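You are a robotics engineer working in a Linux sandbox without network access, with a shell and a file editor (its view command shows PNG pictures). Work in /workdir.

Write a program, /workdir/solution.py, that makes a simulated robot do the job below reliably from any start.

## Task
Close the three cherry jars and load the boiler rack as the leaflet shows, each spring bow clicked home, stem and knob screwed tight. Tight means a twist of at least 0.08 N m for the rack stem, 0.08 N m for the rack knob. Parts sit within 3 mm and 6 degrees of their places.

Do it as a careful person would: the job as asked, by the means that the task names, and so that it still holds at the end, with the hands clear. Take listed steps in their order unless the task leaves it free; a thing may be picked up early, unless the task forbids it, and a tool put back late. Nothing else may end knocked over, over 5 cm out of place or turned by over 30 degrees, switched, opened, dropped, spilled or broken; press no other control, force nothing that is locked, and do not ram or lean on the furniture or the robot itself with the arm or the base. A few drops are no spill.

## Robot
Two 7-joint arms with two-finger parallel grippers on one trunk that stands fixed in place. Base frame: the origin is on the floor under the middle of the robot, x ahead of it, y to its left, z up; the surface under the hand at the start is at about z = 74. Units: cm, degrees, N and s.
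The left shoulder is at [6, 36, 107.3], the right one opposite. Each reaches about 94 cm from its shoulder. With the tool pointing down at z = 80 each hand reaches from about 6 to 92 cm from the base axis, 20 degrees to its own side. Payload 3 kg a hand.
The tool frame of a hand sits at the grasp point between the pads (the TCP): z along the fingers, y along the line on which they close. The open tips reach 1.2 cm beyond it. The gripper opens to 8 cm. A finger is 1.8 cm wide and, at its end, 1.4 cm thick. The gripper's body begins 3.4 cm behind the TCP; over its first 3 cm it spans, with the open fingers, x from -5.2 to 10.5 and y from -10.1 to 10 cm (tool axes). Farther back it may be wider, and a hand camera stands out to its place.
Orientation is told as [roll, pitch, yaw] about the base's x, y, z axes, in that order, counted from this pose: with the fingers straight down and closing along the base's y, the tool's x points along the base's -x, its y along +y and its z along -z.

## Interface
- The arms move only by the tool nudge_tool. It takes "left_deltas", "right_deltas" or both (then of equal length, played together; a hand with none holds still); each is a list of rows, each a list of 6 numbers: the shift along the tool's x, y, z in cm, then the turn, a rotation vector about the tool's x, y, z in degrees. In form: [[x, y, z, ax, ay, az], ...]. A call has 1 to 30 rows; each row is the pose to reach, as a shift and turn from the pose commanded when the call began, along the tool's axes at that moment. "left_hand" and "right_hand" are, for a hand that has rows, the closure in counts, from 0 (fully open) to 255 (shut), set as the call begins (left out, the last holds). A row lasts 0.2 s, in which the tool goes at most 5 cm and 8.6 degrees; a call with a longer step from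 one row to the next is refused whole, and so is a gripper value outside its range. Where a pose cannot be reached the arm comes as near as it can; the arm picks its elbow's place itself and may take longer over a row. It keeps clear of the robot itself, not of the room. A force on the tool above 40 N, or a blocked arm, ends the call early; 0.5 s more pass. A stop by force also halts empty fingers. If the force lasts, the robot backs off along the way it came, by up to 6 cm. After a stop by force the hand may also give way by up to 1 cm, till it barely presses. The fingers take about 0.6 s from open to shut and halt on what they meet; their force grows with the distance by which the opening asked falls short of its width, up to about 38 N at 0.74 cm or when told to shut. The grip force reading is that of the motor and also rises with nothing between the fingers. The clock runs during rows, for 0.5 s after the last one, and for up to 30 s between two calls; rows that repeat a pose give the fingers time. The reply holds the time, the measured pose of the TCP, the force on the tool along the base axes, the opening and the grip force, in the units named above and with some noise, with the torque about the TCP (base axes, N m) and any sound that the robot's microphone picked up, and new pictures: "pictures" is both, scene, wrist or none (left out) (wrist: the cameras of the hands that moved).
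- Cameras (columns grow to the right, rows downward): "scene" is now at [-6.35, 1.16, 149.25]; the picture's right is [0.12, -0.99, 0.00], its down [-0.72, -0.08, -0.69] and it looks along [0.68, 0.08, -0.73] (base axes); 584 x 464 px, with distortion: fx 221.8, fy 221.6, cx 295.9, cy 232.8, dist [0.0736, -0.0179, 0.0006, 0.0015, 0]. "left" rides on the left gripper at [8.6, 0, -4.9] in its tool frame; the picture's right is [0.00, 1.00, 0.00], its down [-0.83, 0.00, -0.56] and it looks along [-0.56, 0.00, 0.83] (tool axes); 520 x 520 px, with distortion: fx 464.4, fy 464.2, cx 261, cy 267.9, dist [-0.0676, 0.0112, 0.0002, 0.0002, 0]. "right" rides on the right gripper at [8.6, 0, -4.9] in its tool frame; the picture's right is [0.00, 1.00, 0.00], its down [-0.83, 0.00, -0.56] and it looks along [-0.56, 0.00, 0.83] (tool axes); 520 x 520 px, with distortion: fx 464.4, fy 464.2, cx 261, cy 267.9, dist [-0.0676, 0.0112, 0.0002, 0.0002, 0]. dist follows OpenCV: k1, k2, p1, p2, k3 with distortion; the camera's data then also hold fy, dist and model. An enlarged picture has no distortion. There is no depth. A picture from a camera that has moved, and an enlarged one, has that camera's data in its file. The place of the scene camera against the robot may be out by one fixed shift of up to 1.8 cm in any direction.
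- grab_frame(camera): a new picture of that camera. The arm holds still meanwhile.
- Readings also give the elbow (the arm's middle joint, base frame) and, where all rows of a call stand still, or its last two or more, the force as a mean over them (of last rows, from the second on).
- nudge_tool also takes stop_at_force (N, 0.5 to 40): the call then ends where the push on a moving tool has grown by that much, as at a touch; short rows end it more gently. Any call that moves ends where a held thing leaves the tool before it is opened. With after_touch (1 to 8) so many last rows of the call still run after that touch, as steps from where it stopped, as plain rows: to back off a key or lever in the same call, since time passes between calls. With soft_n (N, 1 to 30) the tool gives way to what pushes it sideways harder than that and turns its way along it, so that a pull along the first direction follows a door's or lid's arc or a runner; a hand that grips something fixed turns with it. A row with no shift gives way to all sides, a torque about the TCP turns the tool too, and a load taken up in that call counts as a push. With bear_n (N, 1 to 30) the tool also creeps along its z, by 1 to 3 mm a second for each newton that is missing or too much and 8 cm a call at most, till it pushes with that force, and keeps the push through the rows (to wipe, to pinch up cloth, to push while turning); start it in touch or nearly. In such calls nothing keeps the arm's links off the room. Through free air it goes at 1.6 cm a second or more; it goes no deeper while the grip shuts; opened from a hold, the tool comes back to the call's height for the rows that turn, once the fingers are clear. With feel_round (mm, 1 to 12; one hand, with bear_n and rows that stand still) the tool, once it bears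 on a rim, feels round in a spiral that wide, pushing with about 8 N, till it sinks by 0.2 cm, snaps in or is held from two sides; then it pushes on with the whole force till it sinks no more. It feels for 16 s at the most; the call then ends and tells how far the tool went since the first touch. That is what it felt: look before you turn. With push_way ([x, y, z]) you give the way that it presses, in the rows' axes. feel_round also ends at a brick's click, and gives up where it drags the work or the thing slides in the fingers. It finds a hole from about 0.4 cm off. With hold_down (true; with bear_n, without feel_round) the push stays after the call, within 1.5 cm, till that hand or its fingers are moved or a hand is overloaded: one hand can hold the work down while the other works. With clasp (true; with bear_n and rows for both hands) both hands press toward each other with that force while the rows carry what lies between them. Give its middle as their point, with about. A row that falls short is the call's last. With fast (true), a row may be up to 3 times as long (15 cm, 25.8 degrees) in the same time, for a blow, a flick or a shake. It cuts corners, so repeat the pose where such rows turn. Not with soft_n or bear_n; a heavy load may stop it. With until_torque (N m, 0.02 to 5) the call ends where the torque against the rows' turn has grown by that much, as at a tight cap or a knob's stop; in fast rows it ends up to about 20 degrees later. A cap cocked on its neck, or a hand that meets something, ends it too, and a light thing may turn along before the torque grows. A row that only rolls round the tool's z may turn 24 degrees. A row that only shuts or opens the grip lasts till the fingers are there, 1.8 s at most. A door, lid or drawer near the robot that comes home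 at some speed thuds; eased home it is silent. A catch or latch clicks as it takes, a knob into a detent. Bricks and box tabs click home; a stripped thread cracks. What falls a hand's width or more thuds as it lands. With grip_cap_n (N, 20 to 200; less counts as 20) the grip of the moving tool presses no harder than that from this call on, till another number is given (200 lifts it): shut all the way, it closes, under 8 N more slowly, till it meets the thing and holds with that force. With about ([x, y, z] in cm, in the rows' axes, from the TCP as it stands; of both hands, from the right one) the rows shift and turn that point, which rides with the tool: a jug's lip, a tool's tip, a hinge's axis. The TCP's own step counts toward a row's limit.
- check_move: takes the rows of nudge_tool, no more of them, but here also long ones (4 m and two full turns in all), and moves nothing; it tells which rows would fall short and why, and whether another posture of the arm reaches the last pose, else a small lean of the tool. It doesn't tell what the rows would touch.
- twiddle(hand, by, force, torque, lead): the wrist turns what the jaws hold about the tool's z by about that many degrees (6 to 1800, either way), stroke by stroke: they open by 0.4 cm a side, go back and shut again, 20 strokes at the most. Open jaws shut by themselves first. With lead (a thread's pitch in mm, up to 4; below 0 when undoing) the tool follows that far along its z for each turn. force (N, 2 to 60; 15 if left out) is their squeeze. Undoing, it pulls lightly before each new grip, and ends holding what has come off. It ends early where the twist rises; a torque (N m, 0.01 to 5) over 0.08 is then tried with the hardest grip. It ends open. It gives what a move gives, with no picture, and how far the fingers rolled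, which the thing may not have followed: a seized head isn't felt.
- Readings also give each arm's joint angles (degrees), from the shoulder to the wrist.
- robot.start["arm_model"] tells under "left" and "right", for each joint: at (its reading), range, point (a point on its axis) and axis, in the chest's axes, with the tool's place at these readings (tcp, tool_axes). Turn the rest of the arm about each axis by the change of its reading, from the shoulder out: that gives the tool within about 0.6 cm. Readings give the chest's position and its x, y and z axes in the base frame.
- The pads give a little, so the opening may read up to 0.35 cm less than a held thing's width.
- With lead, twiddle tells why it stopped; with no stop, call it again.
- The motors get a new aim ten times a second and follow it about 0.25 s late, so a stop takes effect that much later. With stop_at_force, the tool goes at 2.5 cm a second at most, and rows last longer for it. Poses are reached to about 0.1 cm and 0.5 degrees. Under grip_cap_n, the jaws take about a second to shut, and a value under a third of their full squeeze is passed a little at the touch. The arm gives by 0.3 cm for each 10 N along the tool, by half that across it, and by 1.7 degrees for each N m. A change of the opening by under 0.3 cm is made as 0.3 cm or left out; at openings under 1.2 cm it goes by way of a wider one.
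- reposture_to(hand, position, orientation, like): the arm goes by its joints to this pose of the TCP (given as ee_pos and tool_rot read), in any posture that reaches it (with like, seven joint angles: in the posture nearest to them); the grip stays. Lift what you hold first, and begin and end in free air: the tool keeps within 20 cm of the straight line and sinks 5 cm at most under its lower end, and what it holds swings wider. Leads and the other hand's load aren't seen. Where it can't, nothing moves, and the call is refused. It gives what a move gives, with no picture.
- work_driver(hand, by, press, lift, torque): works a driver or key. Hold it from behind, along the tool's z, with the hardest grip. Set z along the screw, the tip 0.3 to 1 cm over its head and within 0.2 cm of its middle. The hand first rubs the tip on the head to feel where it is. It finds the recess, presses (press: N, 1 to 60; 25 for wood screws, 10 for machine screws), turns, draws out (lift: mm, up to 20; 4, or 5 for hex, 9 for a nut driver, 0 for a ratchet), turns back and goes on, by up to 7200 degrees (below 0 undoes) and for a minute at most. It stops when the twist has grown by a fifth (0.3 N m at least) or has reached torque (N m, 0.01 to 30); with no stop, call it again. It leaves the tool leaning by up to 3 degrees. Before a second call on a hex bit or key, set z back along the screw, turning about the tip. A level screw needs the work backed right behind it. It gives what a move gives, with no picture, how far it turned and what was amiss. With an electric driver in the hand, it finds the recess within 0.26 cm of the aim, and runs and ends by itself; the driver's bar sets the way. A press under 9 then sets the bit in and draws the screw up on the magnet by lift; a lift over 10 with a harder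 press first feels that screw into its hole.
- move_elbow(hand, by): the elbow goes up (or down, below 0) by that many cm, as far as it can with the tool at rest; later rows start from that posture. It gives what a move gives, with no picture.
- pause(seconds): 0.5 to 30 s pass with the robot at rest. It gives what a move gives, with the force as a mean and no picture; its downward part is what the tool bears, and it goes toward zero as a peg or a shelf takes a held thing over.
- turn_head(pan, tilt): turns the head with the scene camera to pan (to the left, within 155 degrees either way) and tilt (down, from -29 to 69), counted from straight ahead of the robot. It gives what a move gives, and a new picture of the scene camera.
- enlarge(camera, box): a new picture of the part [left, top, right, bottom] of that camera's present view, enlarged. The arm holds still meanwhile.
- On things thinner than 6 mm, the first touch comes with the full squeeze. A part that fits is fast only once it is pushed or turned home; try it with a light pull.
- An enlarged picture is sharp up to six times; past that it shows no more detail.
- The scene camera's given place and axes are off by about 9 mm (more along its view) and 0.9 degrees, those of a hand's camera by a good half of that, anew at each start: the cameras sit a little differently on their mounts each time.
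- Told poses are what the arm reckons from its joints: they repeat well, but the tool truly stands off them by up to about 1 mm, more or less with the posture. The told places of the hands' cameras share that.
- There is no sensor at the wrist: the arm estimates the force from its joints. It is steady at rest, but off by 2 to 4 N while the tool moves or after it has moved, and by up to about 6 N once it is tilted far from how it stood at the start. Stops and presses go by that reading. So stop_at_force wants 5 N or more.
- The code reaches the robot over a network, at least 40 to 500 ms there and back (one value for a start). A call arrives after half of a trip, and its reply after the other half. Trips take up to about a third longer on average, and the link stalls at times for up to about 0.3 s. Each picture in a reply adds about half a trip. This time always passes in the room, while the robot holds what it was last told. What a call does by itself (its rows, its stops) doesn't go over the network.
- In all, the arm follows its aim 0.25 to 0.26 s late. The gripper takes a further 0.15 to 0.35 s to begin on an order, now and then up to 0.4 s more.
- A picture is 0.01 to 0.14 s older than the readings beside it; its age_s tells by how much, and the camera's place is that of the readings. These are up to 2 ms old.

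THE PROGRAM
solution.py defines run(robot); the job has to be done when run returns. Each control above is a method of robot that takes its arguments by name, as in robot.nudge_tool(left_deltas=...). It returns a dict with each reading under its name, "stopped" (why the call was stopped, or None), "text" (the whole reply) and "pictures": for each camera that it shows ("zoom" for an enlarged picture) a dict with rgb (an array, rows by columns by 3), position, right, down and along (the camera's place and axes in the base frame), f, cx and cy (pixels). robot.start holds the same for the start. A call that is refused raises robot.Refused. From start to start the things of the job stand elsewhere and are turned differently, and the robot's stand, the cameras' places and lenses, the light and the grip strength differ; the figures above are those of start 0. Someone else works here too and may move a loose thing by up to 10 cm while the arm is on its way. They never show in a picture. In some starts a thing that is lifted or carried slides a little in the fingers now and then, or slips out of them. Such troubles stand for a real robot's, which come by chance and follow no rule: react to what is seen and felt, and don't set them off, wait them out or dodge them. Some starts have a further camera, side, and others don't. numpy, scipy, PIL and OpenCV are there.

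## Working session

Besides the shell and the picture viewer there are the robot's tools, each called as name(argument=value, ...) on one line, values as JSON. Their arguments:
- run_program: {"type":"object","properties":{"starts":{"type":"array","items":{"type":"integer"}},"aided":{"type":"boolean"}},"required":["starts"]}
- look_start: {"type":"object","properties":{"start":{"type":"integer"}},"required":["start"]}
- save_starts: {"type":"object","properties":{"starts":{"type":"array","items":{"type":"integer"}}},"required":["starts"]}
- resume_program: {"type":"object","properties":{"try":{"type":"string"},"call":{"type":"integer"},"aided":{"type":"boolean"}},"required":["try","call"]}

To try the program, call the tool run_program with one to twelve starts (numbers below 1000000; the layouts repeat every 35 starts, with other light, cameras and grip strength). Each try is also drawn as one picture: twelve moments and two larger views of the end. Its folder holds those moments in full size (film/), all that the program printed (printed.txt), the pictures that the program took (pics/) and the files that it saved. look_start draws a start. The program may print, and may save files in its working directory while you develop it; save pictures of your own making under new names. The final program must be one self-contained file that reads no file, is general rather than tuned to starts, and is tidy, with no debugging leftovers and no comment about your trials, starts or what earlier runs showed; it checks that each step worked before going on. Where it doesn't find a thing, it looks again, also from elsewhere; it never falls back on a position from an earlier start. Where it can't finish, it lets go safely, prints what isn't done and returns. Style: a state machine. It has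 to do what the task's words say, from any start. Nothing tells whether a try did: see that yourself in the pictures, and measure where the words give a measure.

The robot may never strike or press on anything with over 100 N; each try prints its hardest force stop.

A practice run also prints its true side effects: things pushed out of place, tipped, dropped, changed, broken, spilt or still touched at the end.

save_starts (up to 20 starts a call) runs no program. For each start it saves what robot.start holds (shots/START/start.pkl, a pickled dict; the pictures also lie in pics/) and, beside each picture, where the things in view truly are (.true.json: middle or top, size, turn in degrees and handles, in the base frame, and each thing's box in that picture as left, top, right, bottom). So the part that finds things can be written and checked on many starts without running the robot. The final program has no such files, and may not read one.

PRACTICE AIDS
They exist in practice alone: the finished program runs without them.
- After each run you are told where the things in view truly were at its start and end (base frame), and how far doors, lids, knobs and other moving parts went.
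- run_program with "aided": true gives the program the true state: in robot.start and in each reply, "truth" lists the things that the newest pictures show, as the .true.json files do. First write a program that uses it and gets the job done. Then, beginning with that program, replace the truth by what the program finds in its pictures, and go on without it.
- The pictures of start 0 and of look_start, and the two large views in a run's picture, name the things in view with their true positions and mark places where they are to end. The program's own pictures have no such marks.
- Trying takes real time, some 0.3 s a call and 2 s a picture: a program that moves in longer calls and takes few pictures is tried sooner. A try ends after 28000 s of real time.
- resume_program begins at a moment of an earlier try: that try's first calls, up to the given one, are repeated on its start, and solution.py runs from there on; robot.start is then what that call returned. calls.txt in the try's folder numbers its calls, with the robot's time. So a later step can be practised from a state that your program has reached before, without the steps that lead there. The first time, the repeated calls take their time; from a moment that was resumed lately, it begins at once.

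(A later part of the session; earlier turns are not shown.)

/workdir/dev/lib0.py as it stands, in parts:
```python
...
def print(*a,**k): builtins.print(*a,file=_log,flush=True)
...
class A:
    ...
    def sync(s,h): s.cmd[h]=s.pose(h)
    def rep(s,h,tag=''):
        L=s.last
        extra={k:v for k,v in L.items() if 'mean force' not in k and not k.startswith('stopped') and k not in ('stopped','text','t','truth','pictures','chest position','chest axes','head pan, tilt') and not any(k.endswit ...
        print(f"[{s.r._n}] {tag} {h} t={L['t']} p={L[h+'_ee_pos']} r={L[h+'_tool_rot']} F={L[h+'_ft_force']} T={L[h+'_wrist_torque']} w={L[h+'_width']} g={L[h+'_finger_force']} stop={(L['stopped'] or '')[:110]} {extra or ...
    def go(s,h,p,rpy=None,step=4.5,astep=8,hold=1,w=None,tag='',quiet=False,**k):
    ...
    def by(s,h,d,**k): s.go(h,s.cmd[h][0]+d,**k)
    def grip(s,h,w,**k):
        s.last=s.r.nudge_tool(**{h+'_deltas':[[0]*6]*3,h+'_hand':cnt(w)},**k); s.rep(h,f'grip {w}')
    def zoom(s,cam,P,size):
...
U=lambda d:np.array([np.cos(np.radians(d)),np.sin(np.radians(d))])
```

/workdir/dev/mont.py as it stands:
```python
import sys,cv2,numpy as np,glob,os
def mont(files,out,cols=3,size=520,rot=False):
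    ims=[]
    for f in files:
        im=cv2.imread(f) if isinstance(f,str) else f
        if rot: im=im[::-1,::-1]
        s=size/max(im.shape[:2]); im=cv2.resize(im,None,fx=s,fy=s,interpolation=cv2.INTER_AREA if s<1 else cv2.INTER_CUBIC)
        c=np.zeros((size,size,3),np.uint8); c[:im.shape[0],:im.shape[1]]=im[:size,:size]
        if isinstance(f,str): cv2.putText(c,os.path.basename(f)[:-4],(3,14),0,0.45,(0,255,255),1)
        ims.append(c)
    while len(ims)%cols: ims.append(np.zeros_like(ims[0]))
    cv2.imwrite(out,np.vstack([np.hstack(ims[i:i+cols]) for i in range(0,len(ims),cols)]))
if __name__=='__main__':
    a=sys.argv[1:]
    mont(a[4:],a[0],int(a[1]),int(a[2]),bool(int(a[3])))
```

View /tmp/m.png

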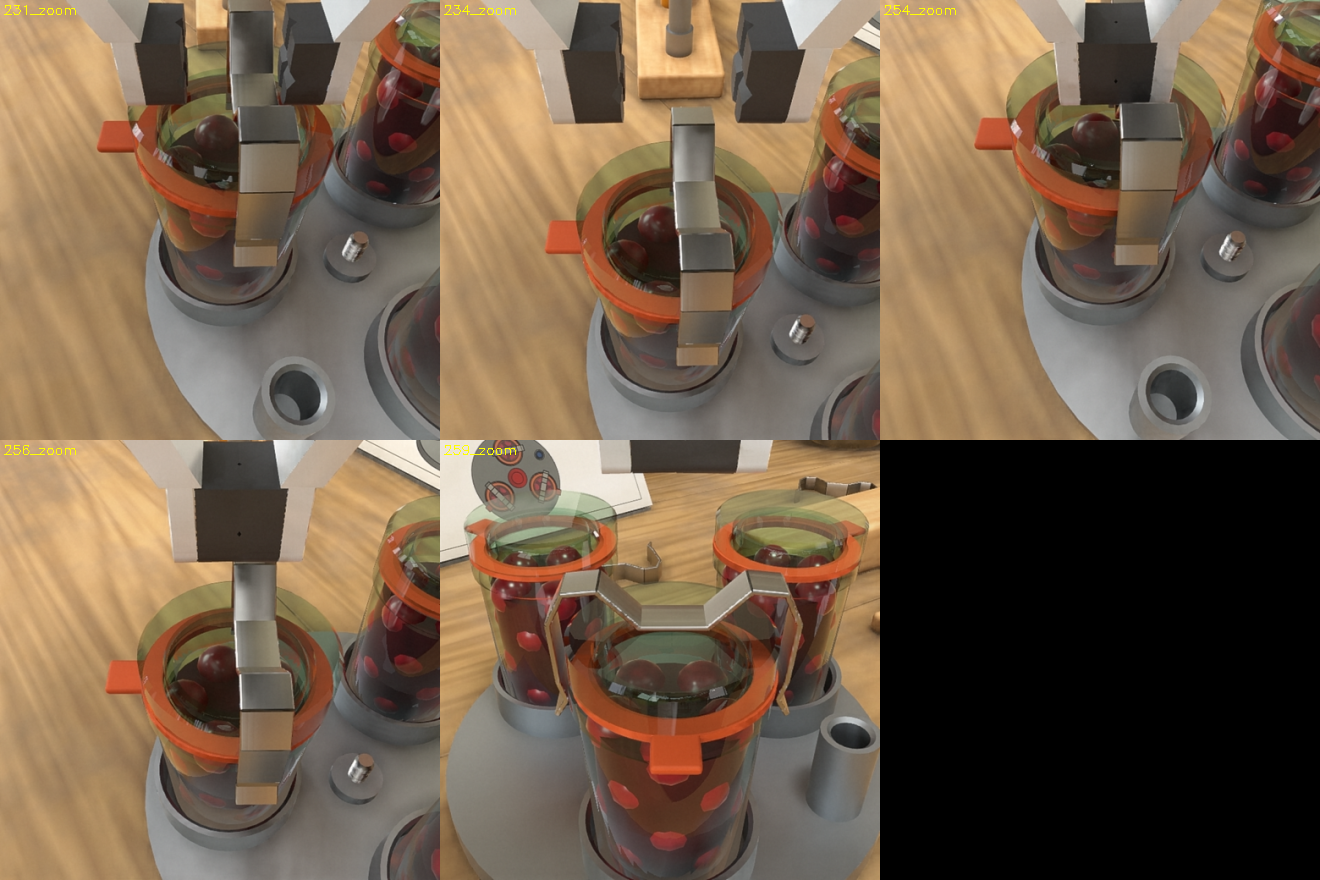

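```bash
cd /workdir
cat dev/lib0.py > solution.py && cat >> solution.py <<'EOF'
def tr(a,name,cam):
    r=a.r.grab_frame(camera=cam)
    print('   ',[(t['centre'],t['yaw'],t['tilt']) for t in r['truth'] if name in t['name']])
def frame(x,z): 
    x=np.array(x,float); z=np.array(z,float); return np.c_[x,np.cross(z,x),z]
def run(robot):
    a=A(robot); c=np.array([57.92,3.7]); ry=179
    slots=[(ry+k,c+5.55*U(ry+k)) for k in (330,210,90)]
    h='right'; Z=np.array([0,0,1.])
    u=np.r_[U(27),0]; B=np.c_[np.cross(Z,u),Z,u]; o=np.array([72.10,-37.12,74.6])
    t=np.radians(0)
    G=frame([0,-np.sin(t),-np.cos(t)],[0,-np.cos(t),np.sin(t)])
    g=np.array([0,0.72,-2.2])
    R=B@G; p=o+B@g
    a.go(h,p+[0,0,14],R,w=8); a.go(h,p,R,step=2,tag='at bow'); a.grip(h,0); a.zoom(h,o,12); a.by(h,[0,0,1],step=.4); a.by(h,[0,0,14]); a.zoom(h,o+[0,0,15],12); tr(a,'bow',h)
    s,cs=np.sin(np.radians(50)),np.cos(np.radians(50))
    u=np.array([0,s,cs]); n=np.array([0,-cs,s]); B=np.c_[np.cross(n,u),n,u]; o=np.array([48,0,100.])
    a.go(h,[55,-20,100],[0,0,90]); a.go(h,o+B@g,B@G,tag='present')
    Rl=frame(-n,-u)
    a.go('left',[48,20,105],[0,0,-90]); a.go('left',o+u*8,Rl,w=8); a.zoom('left',o,12); tr(a,'bow','left'); a.zoom('scene',o,30)
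    a.go('left',o+u*0.4,Rl,step=0.5,stop_at_force=6); a.zoom('left',o-u,12); a.zoom('scene',o,20); a.grip('left',0); a.zoom('left',o-u,12); a.rep('right'); a.grip('right',8); a.go(h,a.cmd[h][0]-a.cmd[h][1][:,2]*10); a.zoom('left',o-u,12); tr(a,'bow','left')
    a.go(h,[45,-35,105],[0,0,45])
    ang,q=slots[0]; h='left'
    a.go(h,[*q,95],[0,0,ang-180]); tr(a,'bow',h); a.go(h,[*q,88]); a.zoom(h,[*q,86],14); tr(a,'bow',h)
    for z in (85.6,85.2,85.0,84.8,84.6,84.4,84.2,84.0,83.8,83.6,83.4):
        a.go(h,[*q,z],step=0.5,hold=3,tag='push'); tr(a,'bow',h)
        if a.last[h+'_ft_force'][2]>30: break
    a.zoom(h,[*q,84],12); a.go(h,[*q,84.5]); a.go(h,[*q,84.8],hold=3,tag='pull');  tr(a,'bow',h); a.go(h,[*q,84.5]); a.grip(h,7.8); a.by(h,[0,0,4],step=1); a.zoom(h,[*q,84],12); tr(a,'bow',h)
EOF
```

```text
(no output)
```

resume_program(try="runs/011_start0", call=154, aided=true)

```text
start 0: the program ran to its end; ended at 260 s after 62 calls; force stops 0; side effects: none; picture: runs/014_start0/film.png
truly, at the start (base frame, cm): boiler rack middle [57.9, 3.7, 76.3], turned 179.0 degrees; cherry jar middle [42.1, 38.7, 78.1], turned -177.0 degrees; rubber ring middle [47.9, -14.9, 76.5], turned 175.0 degrees; glass lid middle [56.8, -15.7, 77.0], turned -95.0 degrees; cherry jar middle [41.5, 15.7, 78.1], turned -62.0 degrees; rubber ring middle [47.2, -23.4, 76.5], turned 175.0 degrees; glass lid middle [56.1, -24.1, 77.0], turned -95.0 degrees; cherry jar middle [53.3, 35.5, 78.1], turned -82.0 degrees; rubber ring middle [46.5, -31.9, 76.5], turned 175.0 degrees; glass lid middle [55.4, -32.6, 77.0], turned -95.0 degrees; boiler thermometer middle [72.4, 37.5, 84.2], turned -119.0 degrees; spring bow middle [71.2, -37.6, 74.6], turned 117.0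 degrees; spring bow middle [74.9, -2.1, 74.6], turned -107.0 degrees; spring bow middle [77.6, -26.1, 74.6], turned 42.0 degrees; rack stem middle [65.6, 25.3, 83.1], turned -119.0 degrees; rack knob middle [69.0, 31.4, 78.1], turned -119.0 degrees
truly, at the end (base frame, cm): boiler rack middle [57.9, 3.7, 76.3], turned 179.0 degrees; cherry jar middle [53.2, 6.6, 79.3], turned -177.0 degrees; rubber ring middle [52.7, 6.8, 82.7], turned 149.0 degrees; glass lid middle [53.2, 6.6, 83.4], turned -95.0 degrees; cherry jar middle [58.0, -1.8, 79.3], turned -62.0 degrees; rubber ring middle [63.4, 6.7, 82.7], turned 27.0 degrees; glass lid middle [62.9, 6.5, 83.4], turned -95.0 degrees; cherry jar middle [62.9, 6.5, 79.3], turned -83.0 degrees; rubber ring middle [58.0, -2.2, 82.7], turned -91.0 degrees; glass lid middle [58.0, -1.8, 83.4], turned -95.0 degrees; boiler thermometer middle [72.4, 37.5, 84.2], turned -119.0 degrees; spring bow middle [53.2, 6.6, 83.3], turned -121.0 degrees; spring bow middle [74.9, -2.1, 74.6], turned -107.0 degrees; spring bow middle [77.6, -26.1, 74.6], turned 42.0 degrees; rack stem middle [65.6, 25.3, 83.1], turned -119.0 degrees; rack knob middle [69.0, 31.4, 78.1], turned -119.0 degrees
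```

```bash
cd /workdir && cat runs/014_start0/log.txt | sed 's/, (\[74.9.*//' | cut -c1-300; python3 dev/mont.py /tmp/m.png 4 440 1 runs/014_start0/pics/*zoom.png; tail -1 runs/014_start0/calls.txt
```

```text
[2]  right t=200.5 p=[70.1, -38.13, 89.32] r=[-0.1, -0.1, 27.3] F=[1.1, 0.9, 1.8] T=[-0.21, 0.07, -0.12] w=7.99 g=0.1 stop= 
[3] at bow right t=202.7 p=[70.11, -38.15, 75.33] r=[-0.1, 0.0, 27.2] F=[-1.0, 0.4, 0.1] T=[-0.1, -0.15, 0.01] w=7.99 g=0.1 stop= 
[4] grip 0 right t=204.3 p=[70.11, -38.13, 75.35] r=[-0.1, -0.1, 27.2] F=[0.4, 0.2, 0.1] T=[-0.1, -0.03, 0.0] w=6.81 g=37.9 stop= 
[5] zoom right
[6]  right t=205.8 p=[70.08, -38.13, 76.38] r=[-0.1, -0.1, 27.2] F=[0.0, 0.2, 0.4] T=[-0.09, -0.05, -0.07] w=6.81 g=37.7 stop= 
[7]  right t=207.4 p=[70.13, -38.13, 90.38] r=[-0.1, 0.0, 27.2] F=[-0.2, 1.1, 1.9] T=[-0.25, -0.09, 0.0] w=6.81 g=37.9 stop= 
[8] zoom right
    [([71.2, -37.5, 89.6], 118.0, 90)
[10]  right t=210.1 p=[54.96, -19.99, 100.05] r=[0.0, 0.1, 90.2] F=[0.3, -0.2, 0.6] T=[-0.05, 0.01, -0.03] w=6.81 g=37.9 stop= 
[11] present right t=212.0 p=[48.03, -2.12, 99.17] r=[0.3, -39.9, 89.8] F=[1.6, 2.0, 1.4] T=[-0.43, 0.17, 0.16] w=6.81 g=37.4 stop= 
[12]  left t=215.2 p=[48.07, 20.01, 105.01] r=[0.1, -0.1, -90.2] F=[-0.1, 0.8, 0.9] T=[-0.08, 0.13, 0.1] w=6.99 g=0.1 stop= 
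[13]  left t=217.4 p=[48.07, 6.2, 105.13] r=[0.0, -50.1, -89.9] F=[1.3, 0.3, 1.1] T=[-0.07, 0.15, -0.14] w=7.99 g=0.1 stop= 
[14] zoom left
    [([48.0, -0.7, 99.4], -180.0, 50)
[17] zoom scene
[18]  left t=221.9 p=[48.05, 0.32, 100.26] r=[0.2, -50.0, -90.1] F=[0.6, -0.1, 1.3] T=[-0.1, 0.04, -0.13] w=7.99 g=0.0 stop= 
[19] zoom left
[20] zoom scene
[21] grip 0 left t=224.3 p=[48.03, 0.34, 100.26] r=[0.1, -50.0, -90.0] F=[-0.5, -0.1, 1.0] T=[-0.11, 0.06, -0.08] w=6.73 g=38.0 stop= 
[22] zoom left
[22]  right t=224.3 p=[48.03, -2.12, 99.17] r=[0.3, -39.9, 89.8] F=[2.3, 1.9, 2.1] T=[-0.47, 0.15, 0.13] w=6.81 g=38.3 stop= 
[23] grip 8 right t=225.8 p=[48.03, -2.12, 99.17] r=[0.3, -39.9, 89.8] F=[1.8, 2.2, 2.5] T=[-0.52, 0.14, 0.09] w=7.99 g=0.0 stop= 
[24]  right t=227.2 p=[48.01, -8.58, 106.88] r=[0.2, -39.9, 89.8] F=[0.8, 1.5, 2.6] T=[-0.33, 0.0, 0.06] w=7.99 g=0.2 stop= 
[25] zoom left
    [([48.0, -0.7, 99.4], -180.0, 50)
[27]  right t=229.8 p=[45.01, -35.0, 105.06] r=[0.2, 0.1, 45.1] F=[0.7, 1.7, 0.3] T=[-0.25, 0.1, -0.05] w=7.99 g=0.0 stop= 
[28]  left t=232.6 p=[53.15, 6.64, 95.03] r=[0.2, -0.1, -30.9] F=[-1.1, 0.2, 0.1] T=[-0.12, -0.09, 0.17] w=6.73 g=38.0 stop= 
    [([53.1, 6.6, 93.7], -121.0, 0)
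[30]  left t=233.9 p=[53.17, 6.61, 88.0] r=[0.2, -0.1, -30.9] F=[0.3, 1.0, 0.7] T=[-0.1, -0.06, 0.12] w=6.73 g=38.0 stop= 
[31] zoom left
    [([53.1, 6.6, 86.6], -121.0, 0)
[33] push left t=236.4 p=[53.16, 6.59, 85.57] r=[0.1, -0.1, -30.9] F=[-0.7, 0.5, 0.3] T=[-0.09, -0.08, 0.22] w=6.73 g=37.8 stop= 
    [([53.1, 6.6, 84.2], -121.0, 0)
[35] push left t=237.8 p=[53.24, 6.57, 85.16] r=[0.1, -0.1, -30.9] F=[0.8, -0.8, 0.0] T=[0.06, 0.27, 0.16] w=6.73 g=37.8 stop= 
    [([53.2, 6.6, 83.8], -121.0, 0)
[37] push left t=239.3 p=[53.25, 6.59, 85.02] r=[0.1, -0.1, -30.9] F=[1.2, -0.4, 0.6] T=[-0.05, 0.17, 0.14] w=6.73 g=37.7 stop= 
    [([53.2, 6.6, 83.6], -121.0, 0)
[39] push left t=240.9 p=[53.25, 6.57, 84.82] r=[0.1, -0.1, -30.9] F=[0.1, 0.2, 1.3] T=[-0.06, 0.08, 0.18] w=6.73 g=38.3 stop= 
    [([53.2, 6.6, 83.5], -121.0, 0)
[41] push left t=242.4 p=[53.25, 6.56, 84.76] r=[0.1, -0.1, -30.9] F=[-0.6, -0.1, 2.7] T=[-0.07, 0.08, 0.21] w=6.73 g=37.6 stop= 
    [([53.2, 6.6, 83.4], -121.0, 0)
[43] push left t=243.9 p=[53.24, 6.54, 84.75] r=[0.0, -0.1, -30.9] F=[0.1, 0.6, 6.1] T=[-0.07, 0.13, 0.19] w=6.73 g=38.2 stop= 
    [([53.2, 6.6, 83.4], -121.0, 0)
[45] push left t=245.4 p=[53.28, 6.55, 84.74] r=[0.0, -0.2, -30.9] F=[-2.2, 0.2, 10.5] T=[-0.08, 0.14, 0.19] w=6.73 g=38.3 stop= 
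    [([53.2, 6.6, 83.4], -121.0, 0)
[47] push left t=246.9 p=[53.28, 6.55, 84.73] r=[0.0, -0.3, -30.9] F=[-2.1, 0.6, 14.5] T=[-0.06, 0.14, 0.19] w=6.73 g=38.0 stop= 
    [([53.3, 6.6, 83.4], -121.0, 0)
[49] push left t=248.4 p=[53.33, 6.52, 84.71] r=[0.1, -0.5, -30.9] F=[-3.2, 1.4, 18.4] T=[-0.02, 0.06, 0.19] w=6.73 g=37.8 stop= 
    [([53.3, 6.5, 83.3], -121.0, 0)
[51] push left t=249.9 p=[53.31, 6.52, 84.6] r=[0.0, -0.5, -30.9] F=[-4.9, 2.1, 21.6] T=[-0.07, 0.05, 0.19] w=6.73 g=37.7 stop= {'heard': 'snap'}
    [([53.3, 6.5, 83.2], -121.0, 0)
[53] push left t=251.4 p=[53.32, 6.51, 84.58] r=[0.1, -0.6, -30.9] F=[-5.7, 3.1, 25.4] T=[-0.03, 0.04, 0.19] w=6.73 g=38.0 stop= 
    [([53.3, 6.5, 83.2], -121.0, 0)
[55] zoom left
[56]  left t=252.8 p=[53.25, 6.57, 84.59] r=[0.1, -0.3, -30.9] F=[-0.9, -0.6, 2.8] T=[0.04, 0.02, 0.25] w=6.73 g=37.9 stop= 
[57] pull left t=255.0 p=[53.19, 6.6, 84.85] r=[0.1, -0.1, -30.9] F=[-0.2, 2.6, 0.6] T=[-0.27, 0.01, 0.23] w=6.73 g=37.9 stop= 
    [([53.1, 6.6, 83.5], -121.0, 1)
[59]  left t=256.8 p=[53.24, 6.6, 84.57] r=[0.1, -0.2, -30.9] F=[-0.5, 1.5, 3.1] T=[-0.09, 0.1, 0.05] w=6.73 g=38.1 stop= 
[60] grip 7.8 left t=258.4 p=[53.24, 6.59, 84.5] r=[0.1, -0.2, -30.9] F=[-0.5, 0.2, 0.7] T=[-0.03, -0.02, 0.08] w=7.81 g=0.0 stop= 
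[61]  left t=260.0 p=[53.2, 6.59, 88.48] r=[0.1, -0.2, -30.9] F=[-0.3, -1.8, -0.4] T=[0.13, 0.1, 0.08] w=7.81 g=0.1 stop= 
[62] zoom left
    [([53.2, 6.6, 83.3], -121.0, 0)
216 260.2 s grab_frame
```

View /tmp/m.png

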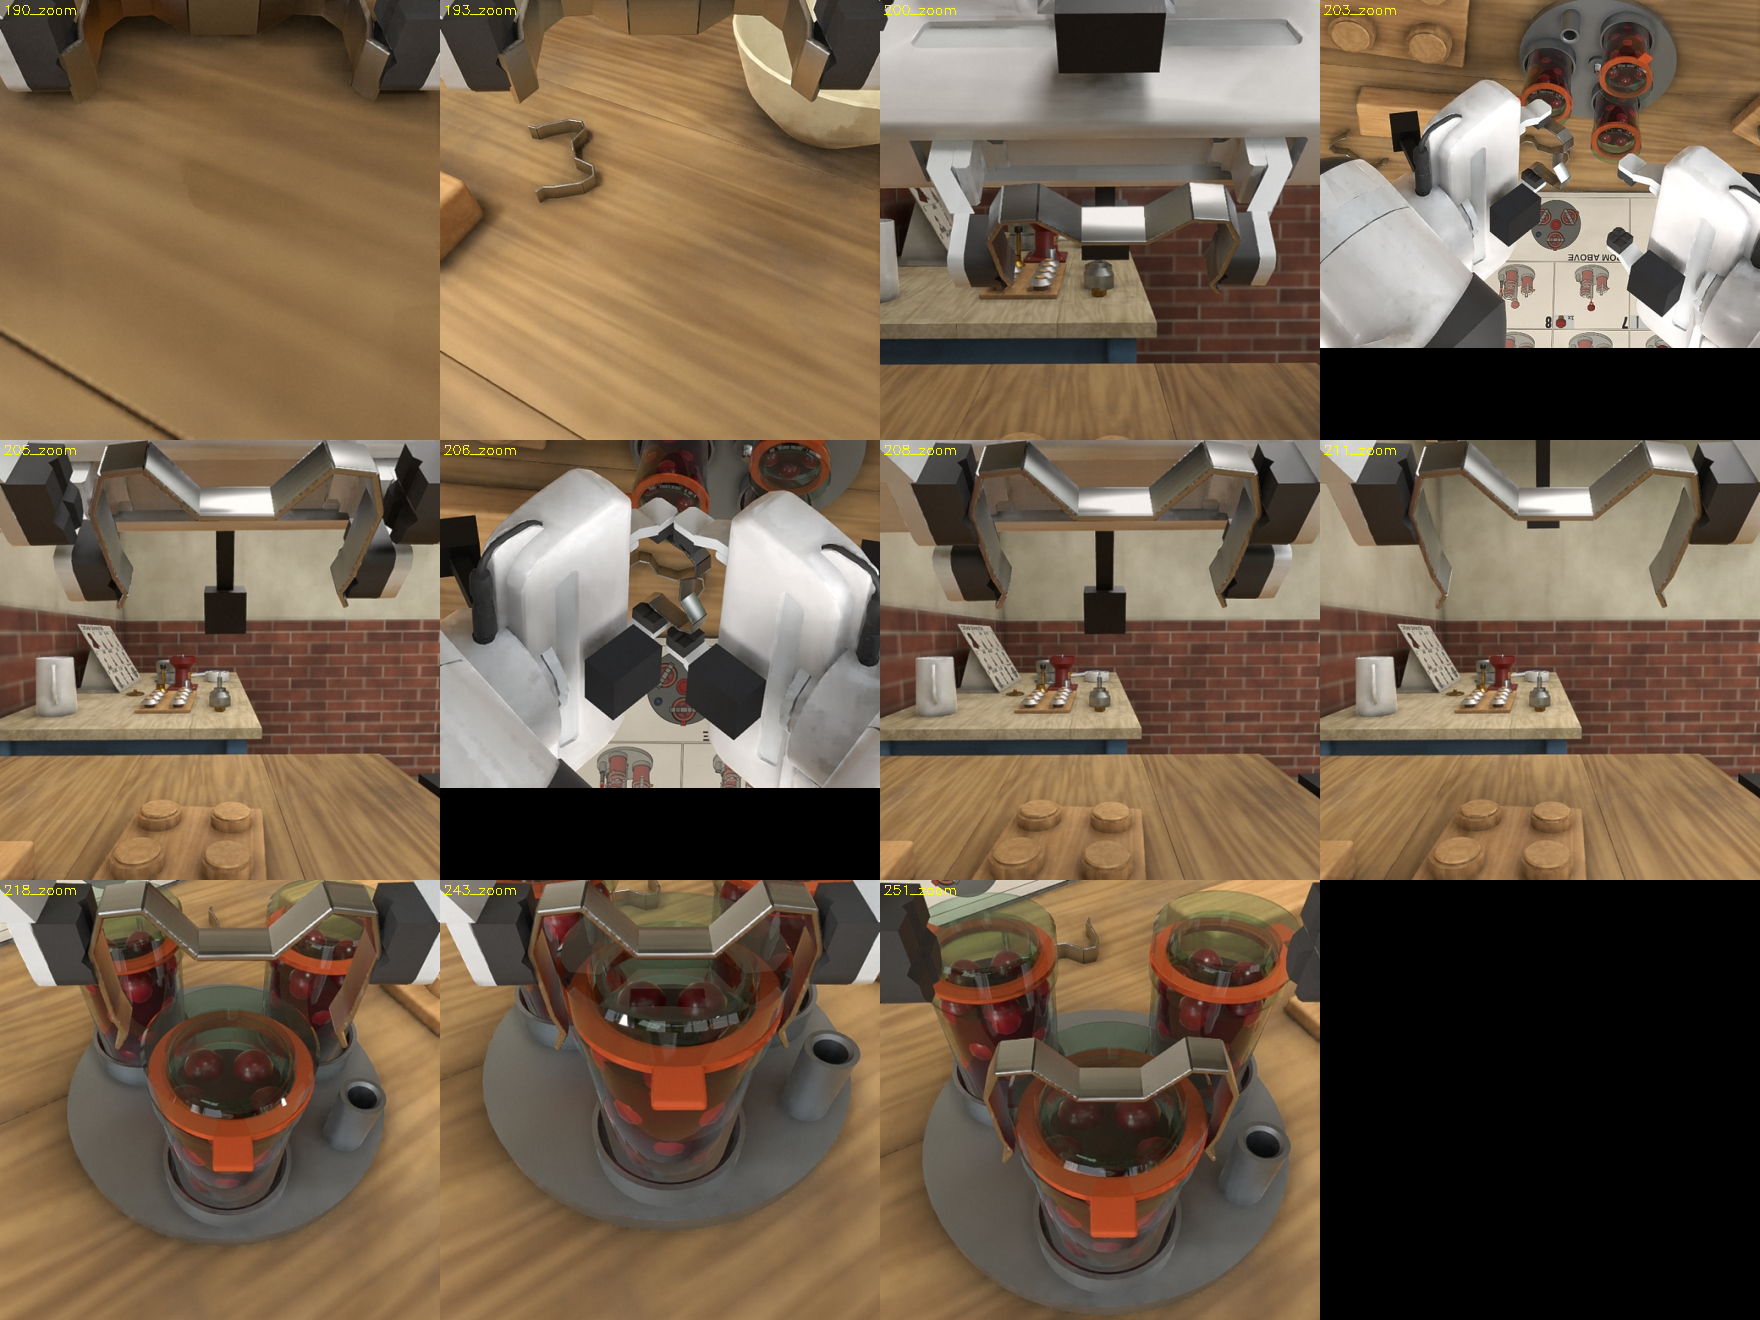

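```bash
cd /workdir
cat dev/lib0.py > solution.py && cat >> solution.py <<'EOF'
def tr(a,name,cam):
    r=a.r.grab_frame(camera=cam)
    print('   ',[(t['centre'],t['yaw'],t['tilt']) for t in r['truth'] if name in t['name']][:1])
def tw(a,h,**k):
    a.last=a.r.twiddle(hand=h,**k); a.sync(h); a.rep(h,'twiddle')
def run(robot):
    a=A(robot); c=np.array([57.92,3.7]); ry=179; h='left'
    st=np.array([65.6,25.3]); kn=np.array([69.0,31.4]); th=np.array([72.4,37.5])
    a.by(h,[0,0,10]); a.go(h,[*st,98],[0,0,29],w=4); a.go(h,[*st,87.7],step=2); a.zoom(h,[*st,82],16); a.grip(h,0); a.zoom(h,[*st,77],6); tr(a,'stem',h)
    a.by(h,[0,0,3],step=.5); a.by(h,[0,0,9]);  a.zoom(h,[*st,89],6); tr(a,'stem',h)
    a.go(h,[*c,99.7]); a.go(h,[*c,90.2],step=2); a.zoom(h,[*c,78],8); tr(a,'stem',h)
    a.go(h,[*c,87.9],step=.15,stop_at_force=6,tag='down'); a.zoom(h,[*c,77],6); tr(a,'stem',h)
    for i in range(4):
        tw(a,h,by=720,lead=1.25,torque=0.12); a.zoom(h,[*c,77],6); tr(a,'stem',h); tr(a,'boiler rack',h)
        print(a.last['text'][-600:] if i==0 else '')
        if a.last['stopped']: break
EOF
```

```text
(no output)
```

resume_program(try="runs/014_start0", call=216, aided=true)

```text
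start 0: the program ran to its end; ended at 384 s after 30 calls; force stops 0; side effects: none; picture: runs/015_start0/film.png
truly, at the start (base frame, cm): boiler rack middle [57.9, 3.7, 76.3], turned 179.0 degrees; cherry jar middle [42.1, 38.7, 78.1], turned -177.0 degrees; rubber ring middle [47.9, -14.9, 76.5], turned 175.0 degrees; glass lid middle [56.8, -15.7, 77.0], turned -95.0 degrees; cherry jar middle [41.5, 15.7, 78.1], turned -62.0 degrees; rubber ring middle [47.2, -23.4, 76.5], turned 175.0 degrees; glass lid middle [56.1, -24.1, 77.0], turned -95.0 degrees; cherry jar middle [53.3, 35.5, 78.1], turned -82.0 degrees; rubber ring middle [46.5, -31.9, 76.5], turned 175.0 degrees; glass lid middle [55.4, -32.6, 77.0], turned -95.0 degrees; boiler thermometer middle [72.4, 37.5, 84.2], turned -119.0 degrees; spring bow middle [71.2, -37.6, 74.6], turned 117.0 degrees; spring bow middle [74.9, -2.1, 74.6], turned -107.0 degrees; spring bow middle [77.6, -26.1, 74.6], turned 42.0 degrees; rack stem middle [65.6, 25.3, 83.1], turned -119.0 degrees; rack knob middle [69.0, 31.4, 78.1], turned -119.0 degrees
truly, at the end (base frame, cm): boiler rack middle [57.9, 3.7, 76.3], turned 179.0 degrees; cherry jar middle [53.1, 6.6, 79.3], turned -177.0 degrees; rubber ring middle [52.7, 6.8, 82.7], turned 149.0 degrees; glass lid middle [53.2, 6.6, 83.4], turned -95.0 degrees; cherry jar middle [58.0, -1.8, 79.3], turned -62.0 degrees; rubber ring middle [63.4, 6.7, 82.7], turned 27.0 degrees; glass lid middle [62.8, 6.5, 83.4], turned -95.0 degrees; cherry jar middle [62.9, 6.5, 79.3], turned -83.0 degrees; rubber ring middle [58.0, -2.3, 82.7], turned -91.0 degrees; glass lid middle [58.0, -1.8, 83.4], turned -95.0 degrees; boiler thermometer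 middle [72.4, 37.5, 84.2], turned -119.0 degrees; spring bow middle [53.1, 6.6, 83.3], turned -121.0 degrees; spring bow middle [74.9, -2.1, 74.6], turned -107.0 degrees; spring bow middle [77.6, -26.1, 74.6], turned 42.0 degrees; rack stem middle [57.9, 3.7, 82.9], turned -113.0 degrees; rack knob middle [69.0, 31.4, 78.1], turned -119.0 degrees
```

```bash
cd /workdir && cat runs/015_start0/log.txt | cut -c1-600; python3 dev/mont.py /tmp/m.png 4 440 1 runs/015_start0/pics/*zoom.png; tail -22 runs/015_start0/calls.txt
```

```text
[2]  left t=261.7 p=[53.24, 6.64, 98.52] r=[0.1, -0.2, -30.9] F=[0.1, -0.4, -0.1] T=[-0.03, 0.1, 0.08] w=7.81 g=0.0 stop= 
[3]  left t=264.1 p=[65.66, 25.27, 97.99] r=[0.0, 0.3, 29.1] F=[-0.8, 0.4, 0.4] T=[-0.01, -0.03, 0.14] w=4.03 g=0.1 stop= 
[4]  left t=266.1 p=[65.68, 25.27, 87.67] r=[0.0, 0.2, 29.0] F=[-0.3, -0.5, 1.8] T=[0.13, -0.07, 0.22] w=4.03 g=0.1 stop= 
[5] zoom left
[6] grip 0 left t=267.8 p=[65.67, 25.25, 87.66] r=[0.0, 0.2, 29.0] F=[-0.2, -0.7, 2.0] T=[0.15, -0.04, 0.22] w=1.44 g=37.9 stop= 
[7] zoom left
    [([65.6, 25.3, 83.1], -119.0, 0)]
[9]  left t=270.0 p=[65.67, 25.25, 90.68] r=[0.0, 0.2, 28.9] F=[-1.0, 0.7, -1.2] T=[-0.06, -0.06, 0.09] w=1.44 g=38.5 stop= 
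[10]  left t=271.2 p=[65.69, 25.24, 99.66] r=[0.0, 0.2, 29.0] F=[0.3, -0.6, -0.2] T=[0.01, 0.1, 0.1] w=1.44 g=37.7 stop= 
[11] zoom left
    [([65.7, 25.3, 95.1], -119.0, 0)]
[13]  left t=273.5 p=[57.99, 3.62, 99.63] r=[0.0, 0.3, 28.9] F=[-0.5, 1.1, 0.3] T=[-0.18, -0.1, 0.09] w=1.44 g=38.0 stop= 
[14]  left t=275.2 p=[57.89, 3.71, 90.16] r=[0.0, 0.2, 29.0] F=[-0.7, 0.4, -0.2] T=[-0.12, -0.06, 0.09] w=1.44 g=37.9 stop= 
[15] zoom left
    [([57.9, 3.7, 85.6], -119.0, 0)]
[17] down left t=279.6 p=[57.95, 3.73, 87.98] r=[0.0, 0.3, 29.0] F=[1.3, 1.7, 1.7] T=[-0.24, 0.13, 0.21] w=1.44 g=38.3 stop=stopped in row 17 (left hand): the force on the tool changed by as much as was asked; the commanded pose now l 
[18] zoom left
    [([57.9, 3.7, 83.4], -119.0, 0)]
[20] twiddle left t=320.4 p=[57.95, 3.74, 87.74] r=[-0.4, -0.4, -151.2] F=[-1.8, 0.8, 1.2] T=[-0.15, -0.11, 0.1] w=2.48 g=0.1 stop= {'fingers rolled': 720.0, 'strokes': 5}
[21] zoom left
    [([57.9, 3.7, 83.2], -118.0, 0)]
    [([57.9, 3.7, 76.3], 179.0, 0)]
inger_force: 0.1
left_joint angles: [9.4, 28.0, 23.5, 113.0, -15.8, 42.7, -109.1]
left_elbow: [26.7, 29.3, 131.61]
right_ee_pos: [44.99, -34.99, 105.06]
right_tool_rot: [0.2, 0.2, 45.1]
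right_ft_force: [0.2, 0.1, 0.5]
right_mean force: [0.07, 0.16, 0.43]
right_wrist_torque: [-0.19, -0.05, 0.03]
right_width: 7.99
right_finger_force: 0.2
right_joint angles: [2.0, -26.3, -0.5, 148.5, -0.2, 58.0, -43.5]
right_elbow: [-0.59, -36.32, 139.31]
chest position: [-0.0, 0.01, 107.3]
chest axes: [[1.0, 0.0, 0.0], [0.0, 1.0, 0.0], [0.0, 0.0, 1.0]]
head pan, tilt: [6.6, 46.6]
fingers rolled: 720.0
strokes: 5
[24] twiddle left t=371.2 p=[57.91, 3.78, 87.59] r=[-0.3, -1.2, -151.5] F=[-0.1, -0.3, -0.2] T=[-0.06, 0.09, 0.12] w=2.44 g=0.2 stop= {'fingers rolled': 720.0, 'strokes': 6}
[25] zoom left
    [([57.9, 3.7, 82.9], -107.0, 0)]
    [([57.9, 3.7, 76.3], 179.0, 0)]

[28] twiddle left t=383.5 p=[57.92, 3.73, 87.6] r=[-0.1, -1.1, -158.1] F=[1.2, -0.2, -1.0] T=[-0.13, 0.23, 0.15] w=2.44 g=0.1 stop=the twist at the wrist rose to the torque asked for {'fingers rolled': 2.0, 'strokes': 2}
[29] zoom left
    [([57.9, 3.7, 82.9], -113.0, 0)]
    [([57.9, 3.7, 76.3], 179.0, 0)]

225 271.2 s nudge_tool
226 271.3 s enlarge
227 271.4 s grab_frame
228 273.5 s nudge_tool
229 275.2 s nudge_tool
230 275.3 s enlarge
231 275.6 s grab_frame
232 279.6 s nudge_tool
233 279.7 s enlarge
234 279.9 s grab_frame
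235 320.4 s twiddle
236 320.4 s enlarge
237 320.6 s grab_frame
238 320.8 s grab_frame
239 371.2 s twiddle
240 371.3 s enlarge
241 371.4 s grab_frame
242 371.6 s grab_frame
243 383.5 s twiddle
244 383.6 s enlarge
245 383.7 s grab_frame
246 383.8 s grab_frame
```

View /tmp/m.png

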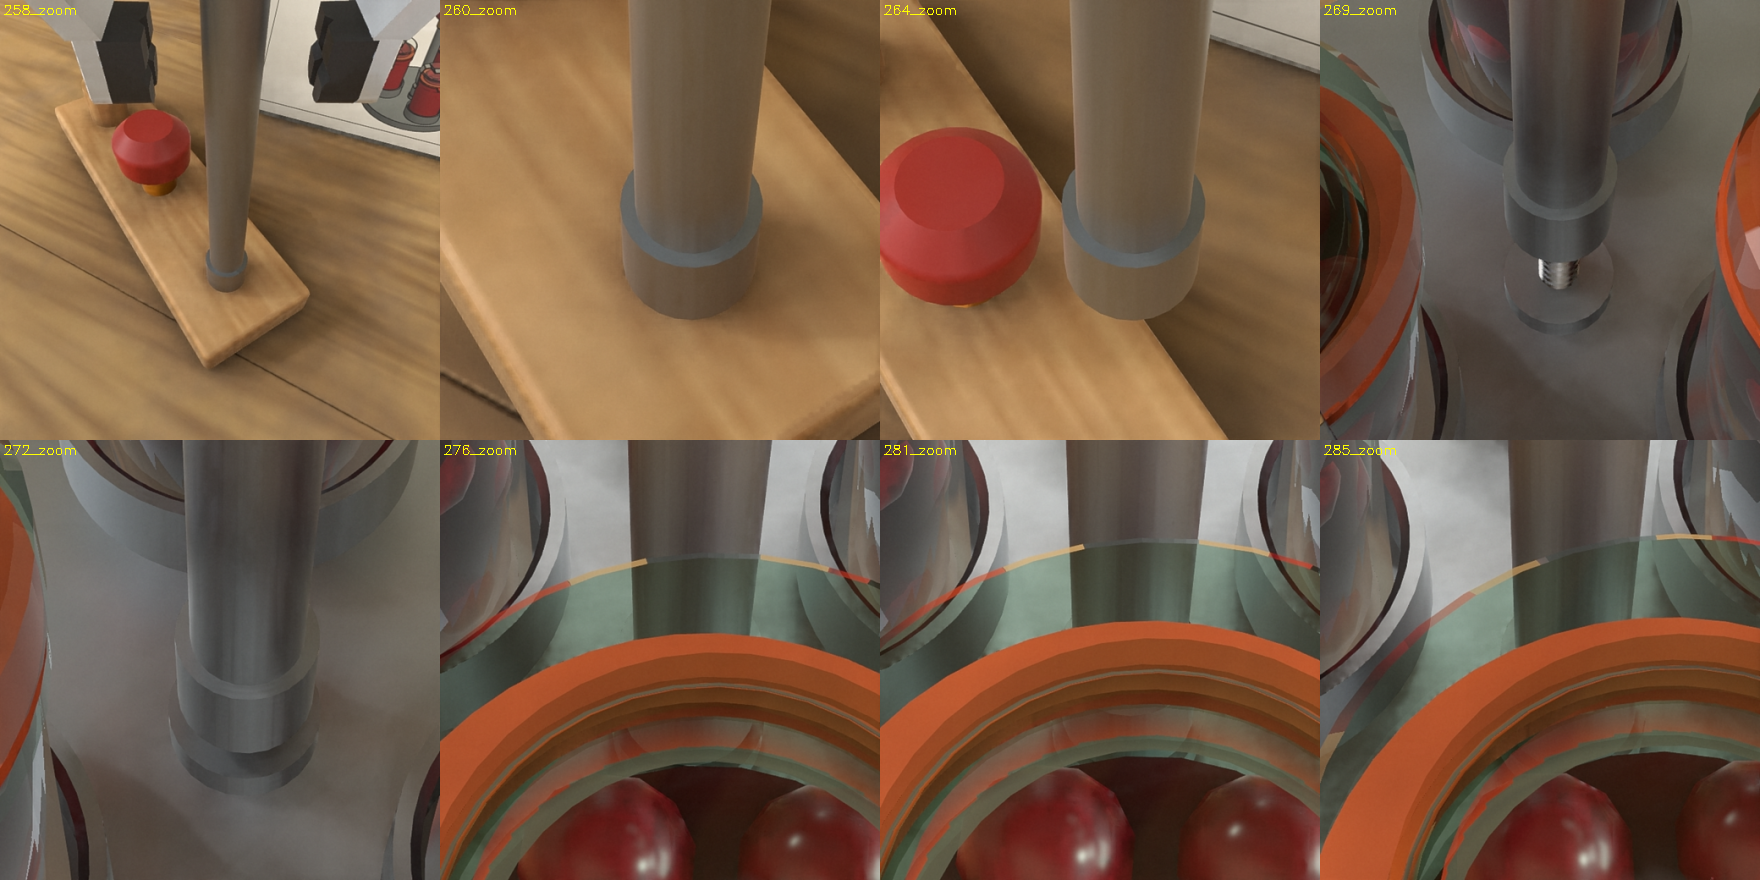

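```bash
cd /workdir
cat dev/lib0.py > solution.py && cat >> solution.py <<'EOF'
def tr(a,names,cam):
    r=a.r.grab_frame(camera=cam)
    print('   ',[(t['name'],t['centre'],t['yaw'],t['tilt']) for t in r['truth'] if t['name'] in names])
def tw(a,h,**k):
    a.last=a.r.twiddle(hand=h,**k); a.sync(h); a.rep(h,'twiddle %s'%k)
def run(robot):
    a=A(robot); c=np.array([57.92,3.7]); ry=179; h='left'; N=('rack stem','rack knob','boiler rack','boiler thermometer')
    st=np.array([65.6,25.3]); kn=np.array([69.0,31.4]); th=np.array([72.4,37.5])
    for T in (0.12,0.2): tw(a,h,by=90,lead=1.25,torque=T); tr(a,N,h)
    a.by(h,[0,0,12],step=2); a.go(h,[*c,100],[0,0,-70]); a.go(h,[*kn,100],[0,0,61],w=6); a.zoom(h,[*kn,80],20)
    a.go(h,[*kn,79.0],step=1,stop_at_force=8); a.zoom(h,[*kn,78],10); a.zoom('scene',[*kn,85],30); a.grip(h,0); tr(a,N,h); a.by(h,[0,0,2],step=.5); a.go(h,[*kn,100]); a.zoom(h,[*kn,98.5],8); tr(a,N,h)
    a.go(h,[*c,100],[0,0,29]); a.go(h,[*c,94],step=2); a.zoom(h,[*c,91],8); tr(a,N,h)
    a.go(h,[*c,91.6],step=.15,stop_at_force=6,tag='down'); a.zoom(h,[*c,90],8); tr(a,N,h)
    for i in range(5):
        tw(a,h,by=720,lead=1.25,torque=0.15); tr(a,N,h)
        if a.last['stopped']: break
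    a.zoom(h,[*c,90],8)
    for T in (0.15,0.2): tw(a,h,by=90,lead=1.25,torque=T); tr(a,N,h)
    a.by(h,[0,0,10],step=2); a.go(h,[*c,102],[0,0,-70]); a.go(h,[*th,102],[0,0,29],w=4)
    a.go(h,[*th,91.0],step=2); a.zoom(h,[*th,84],18); a.grip(h,0); tr(a,N,h); a.by(h,[0,0,4],step=.5); a.by(h,[0,0,8]); a.zoom(h,[*th,89],6); tr(a,N,h)
    s=c+7.3*U(ry+30)
    a.go(h,[*s,103],[0,0,29]); a.go(h,[*s,94.5],step=2); a.zoom(h,[*s,79],6); tr(a,N,h)
    a.go(h,[*s,89.5],step=.2,stop_at_force=6,tag='down'); a.zoom(h,[*s,79],6); tr(a,N,h); a.grip(h,3); a.by(h,[0,0,8],step=2); tr(a,N,h); a.zoom('scene',[*c,85],30)
EOF
```

```text
(no output)
```

resume_program(try="runs/015_start0", call=246, aided=true)

```text
start 0: the program crashed; ended at 424 s after 17 calls; force stops 0; side effects: none; picture: runs/016_start0/film.png
truly, at the start (base frame, cm): boiler rack middle [57.9, 3.7, 76.3], turned 179.0 degrees; cherry jar middle [42.1, 38.7, 78.1], turned -177.0 degrees; rubber ring middle [47.9, -14.9, 76.5], turned 175.0 degrees; glass lid middle [56.8, -15.7, 77.0], turned -95.0 degrees; cherry jar middle [41.5, 15.7, 78.1], turned -62.0 degrees; rubber ring middle [47.2, -23.4, 76.5], turned 175.0 degrees; glass lid middle [56.1, -24.1, 77.0], turned -95.0 degrees; cherry jar middle [53.3, 35.5, 78.1], turned -82.0 degrees; rubber ring middle [46.5, -31.9, 76.5], turned 175.0 degrees; glass lid middle [55.4, -32.6, 77.0], turned -95.0 degrees; boiler thermometer middle [72.4, 37.5, 84.2], turned -119.0 degrees; spring bow middle [71.2, -37.6, 74.6], turned 117.0 degrees; spring bow middle [74.9, -2.1, 74.6], turned -107.0 degrees; spring bow middle [77.6, -26.1, 74.6], turned 42.0 degrees; rack stem middle [65.6, 25.3, 83.1], turned -119.0 degrees; rack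 knob middle [69.0, 31.4, 78.1], turned -119.0 degrees
truly, at the end (base frame, cm): boiler rack middle [57.9, 3.7, 76.3], turned 179.0 degrees; cherry jar middle [53.1, 6.6, 79.3], turned -177.0 degrees; rubber ring middle [52.7, 6.8, 82.7], turned 149.0 degrees; glass lid middle [53.2, 6.6, 83.4], turned -95.0 degrees; cherry jar middle [58.0, -1.8, 79.3], turned -62.0 degrees; rubber ring middle [63.4, 6.7, 82.7], turned 27.0 degrees; glass lid middle [62.8, 6.5, 83.4], turned -95.0 degrees; cherry jar middle [62.9, 6.5, 79.3], turned -83.0 degrees; rubber ring middle [58.0, -2.3, 82.7], turned -91.0 degrees; glass lid middle [58.0, -1.8, 83.4], turned -95.0 degrees; boiler thermometer middle [72.4, 37.5, 84.2], turned -119.0 degrees; spring bow middle [53.1, 6.6, 83.3], turned -121.0 degrees; spring bow middle [74.9, -2.1, 74.6], turned -107.0 degrees; spring bow middle [77.6, -26.1, 74.6], turned 42.0 degrees; rack stem middle [57.9, 3.7, 82.9], turned -119.0 degrees; rack knob middle [69.0, 31.4, 78.1], turned -119.0 degrees
Traceback (most recent call last):
  File "solution.py", line 76, in run
    a.go(h,[*kn,79.0],step=1,stop_at_force=8); a.zoom(h,[*kn,78],10); a.zoom('scene',[*kn,85],30); a.grip(h,0); tr(a,N,h); a.by(h,[0,0,2],step=.5); a.go(h,[*kn,100]); a.zoom(h,[*kn,98.5],8); tr(a,N,h)
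                                                                                                                                                                       ~~~~~~^^^^^^^^^^^^^^^^
  File "solution.py", line 57, in zoom
    r=s.r.enlarge(camera=cam,box=[int(round(v)) for v in b]); s.tr=r.get('truth'); print(f'[{s.r._n}] zoom',cam); return r
Refused: 632 is not a number from 0 to 520
```

```bash
cd /workdir && cat runs/016_start0/log.txt | cut -c1-330; python3 dev/mont.py /tmp/m.png 4 440 1 runs/016_start0/pics/*zoom.png; tail -1 runs/016_start0/calls.txt; grep twiddle runs/016_start0/calls.txt
```

```text
[2] twiddle {'by': 90, 'lead': 1.25, 'torque': 0.12} left t=395.7 p=[57.9, 3.73, 87.6] r=[0.0, -1.1, -161.5] F=[0.6, 1.1, -1.0] T=[-0.13, 0.02, 0.13] w=2.44 g=0.0 stop=the twist at the wrist rose to the torque asked for {'fingers rolled': 2.0, 'strokes': 2}
    [('boiler rack', [57.9, 3.7, 76.3], 179.0, 0), ('boiler thermometer', [72.4, 37.5, 84.2], -119.0, 0), ('rack stem', [57.9, 3.7, 82.9], -117.0, 0), ('rack knob', [69.0, 31.4, 78.1], -119.0, 0)]
[4] twiddle {'by': 90, 'lead': 1.25, 'torque': 0.2} left t=412.7 p=[58.13, 3.37, 87.58] r=[0.9, 0.3, 103.0] F=[-1.1, 0.0, -0.3] T=[-0.09, 0.0, 0.16] w=2.44 g=0.1 stop= {'fingers rolled': 90.0, 'strokes': 3}
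    [('boiler rack', [57.9, 3.7, 76.3], 179.0, 0), ('boiler thermometer', [72.4, 37.5, 84.2], -119.0, 0), ('rack stem', [57.9, 3.7, 82.9], -119.0, 0), ('rack knob', [69.0, 31.4, 78.1], -119.0, 0)]
[6]  left t=414.8 p=[58.15, 3.3, 99.58] r=[0.9, 0.3, 103.0] F=[0.9, 1.2, 0.8] T=[-0.27, 0.09, 0.02] w=2.44 g=0.1 stop= 
[7]  left t=416.4 p=[58.06, 3.37, 99.6] r=[0.7, 0.6, 77.7] F=[0.7, -1.3, -0.6] T=[0.17, 0.12, 0.17] w=2.44 g=0.0 stop= {'left hand out of reach, approached as far as the arm can': 'row 4 (row 4: joint 7 at its end (1 is at the shoulder); short by 0.1 cm and 6.0 degrees)'}
[8]  left t=417.7 p=[58.04, 3.55, 99.51] r=[0.9, 0.1, 77.7] F=[1.2, -1.3, 1.5] T=[0.11, 0.14, 0.23] w=6.03 g=0.0 stop= {'left hand out of reach, approached as far as the arm can': 'row 1 (row 1: joint 7 at its end (1 is at the shoulder); short by 4.1 cm and 3.0 degrees)'}
[9] zoom left
[10]  left t=419.0 p=[58.32, 4.37, 99.05] r=[0.9, 0.1, 78.2] F=[1.1, 0.0, 1.0] T=[-0.01, 0.17, 0.16] w=6.03 g=0.2 stop= {'left hand out of reach, approached as far as the arm can': 'row 2 (row 2: joint 2, 7 at its end (1 is at the shoulder); short by 1.0 cm and 1.0 degrees)'}
[11] zoom left
[13] zoom scene
[14] grip 0 left t=421.4 p=[58.33, 4.38, 99.05] r=[0.9, 0.1, 78.2] F=[1.1, 0.0, 1.0] T=[0.0, 0.18, 0.16] w=0.0 g=29.6 stop= 
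    [('boiler rack', [57.9, 3.7, 76.3], 179.0, 0), ('boiler thermometer', [72.4, 37.5, 84.2], -119.0, 0), ('rack stem', [57.9, 3.7, 82.9], -119.0, 0), ('rack knob', [69.0, 31.4, 78.1], -119.0, 0)]
[16]  left t=423.1 p=[58.3, 4.36, 101.05] r=[0.9, 0.1, 78.2] F=[0.2, -0.9, 0.7] T=[-0.01, -0.01, 0.09] w=0.0 g=29.3 stop= 
[17]  left t=423.9 p=[58.41, 4.54, 101.02] r=[0.9, 0.2, 78.2] F=[-0.7, 0.1, 1.2] T=[-0.09, 0.0, -0.13] w=0.0 g=29.2 stop= {'left hand out of reach, approached as far as the arm can': 'row 1 (row 1: joint 7 at its end (1 is at the shoulder); short by 3.9 cm and 0.0 degrees)'}
262 423.9 s nudge_tool
235 320.4 s twiddle
239 371.2 s twiddle
243 383.5 s twiddle
247 395.7 s twiddle
249 412.7 s twiddle
```

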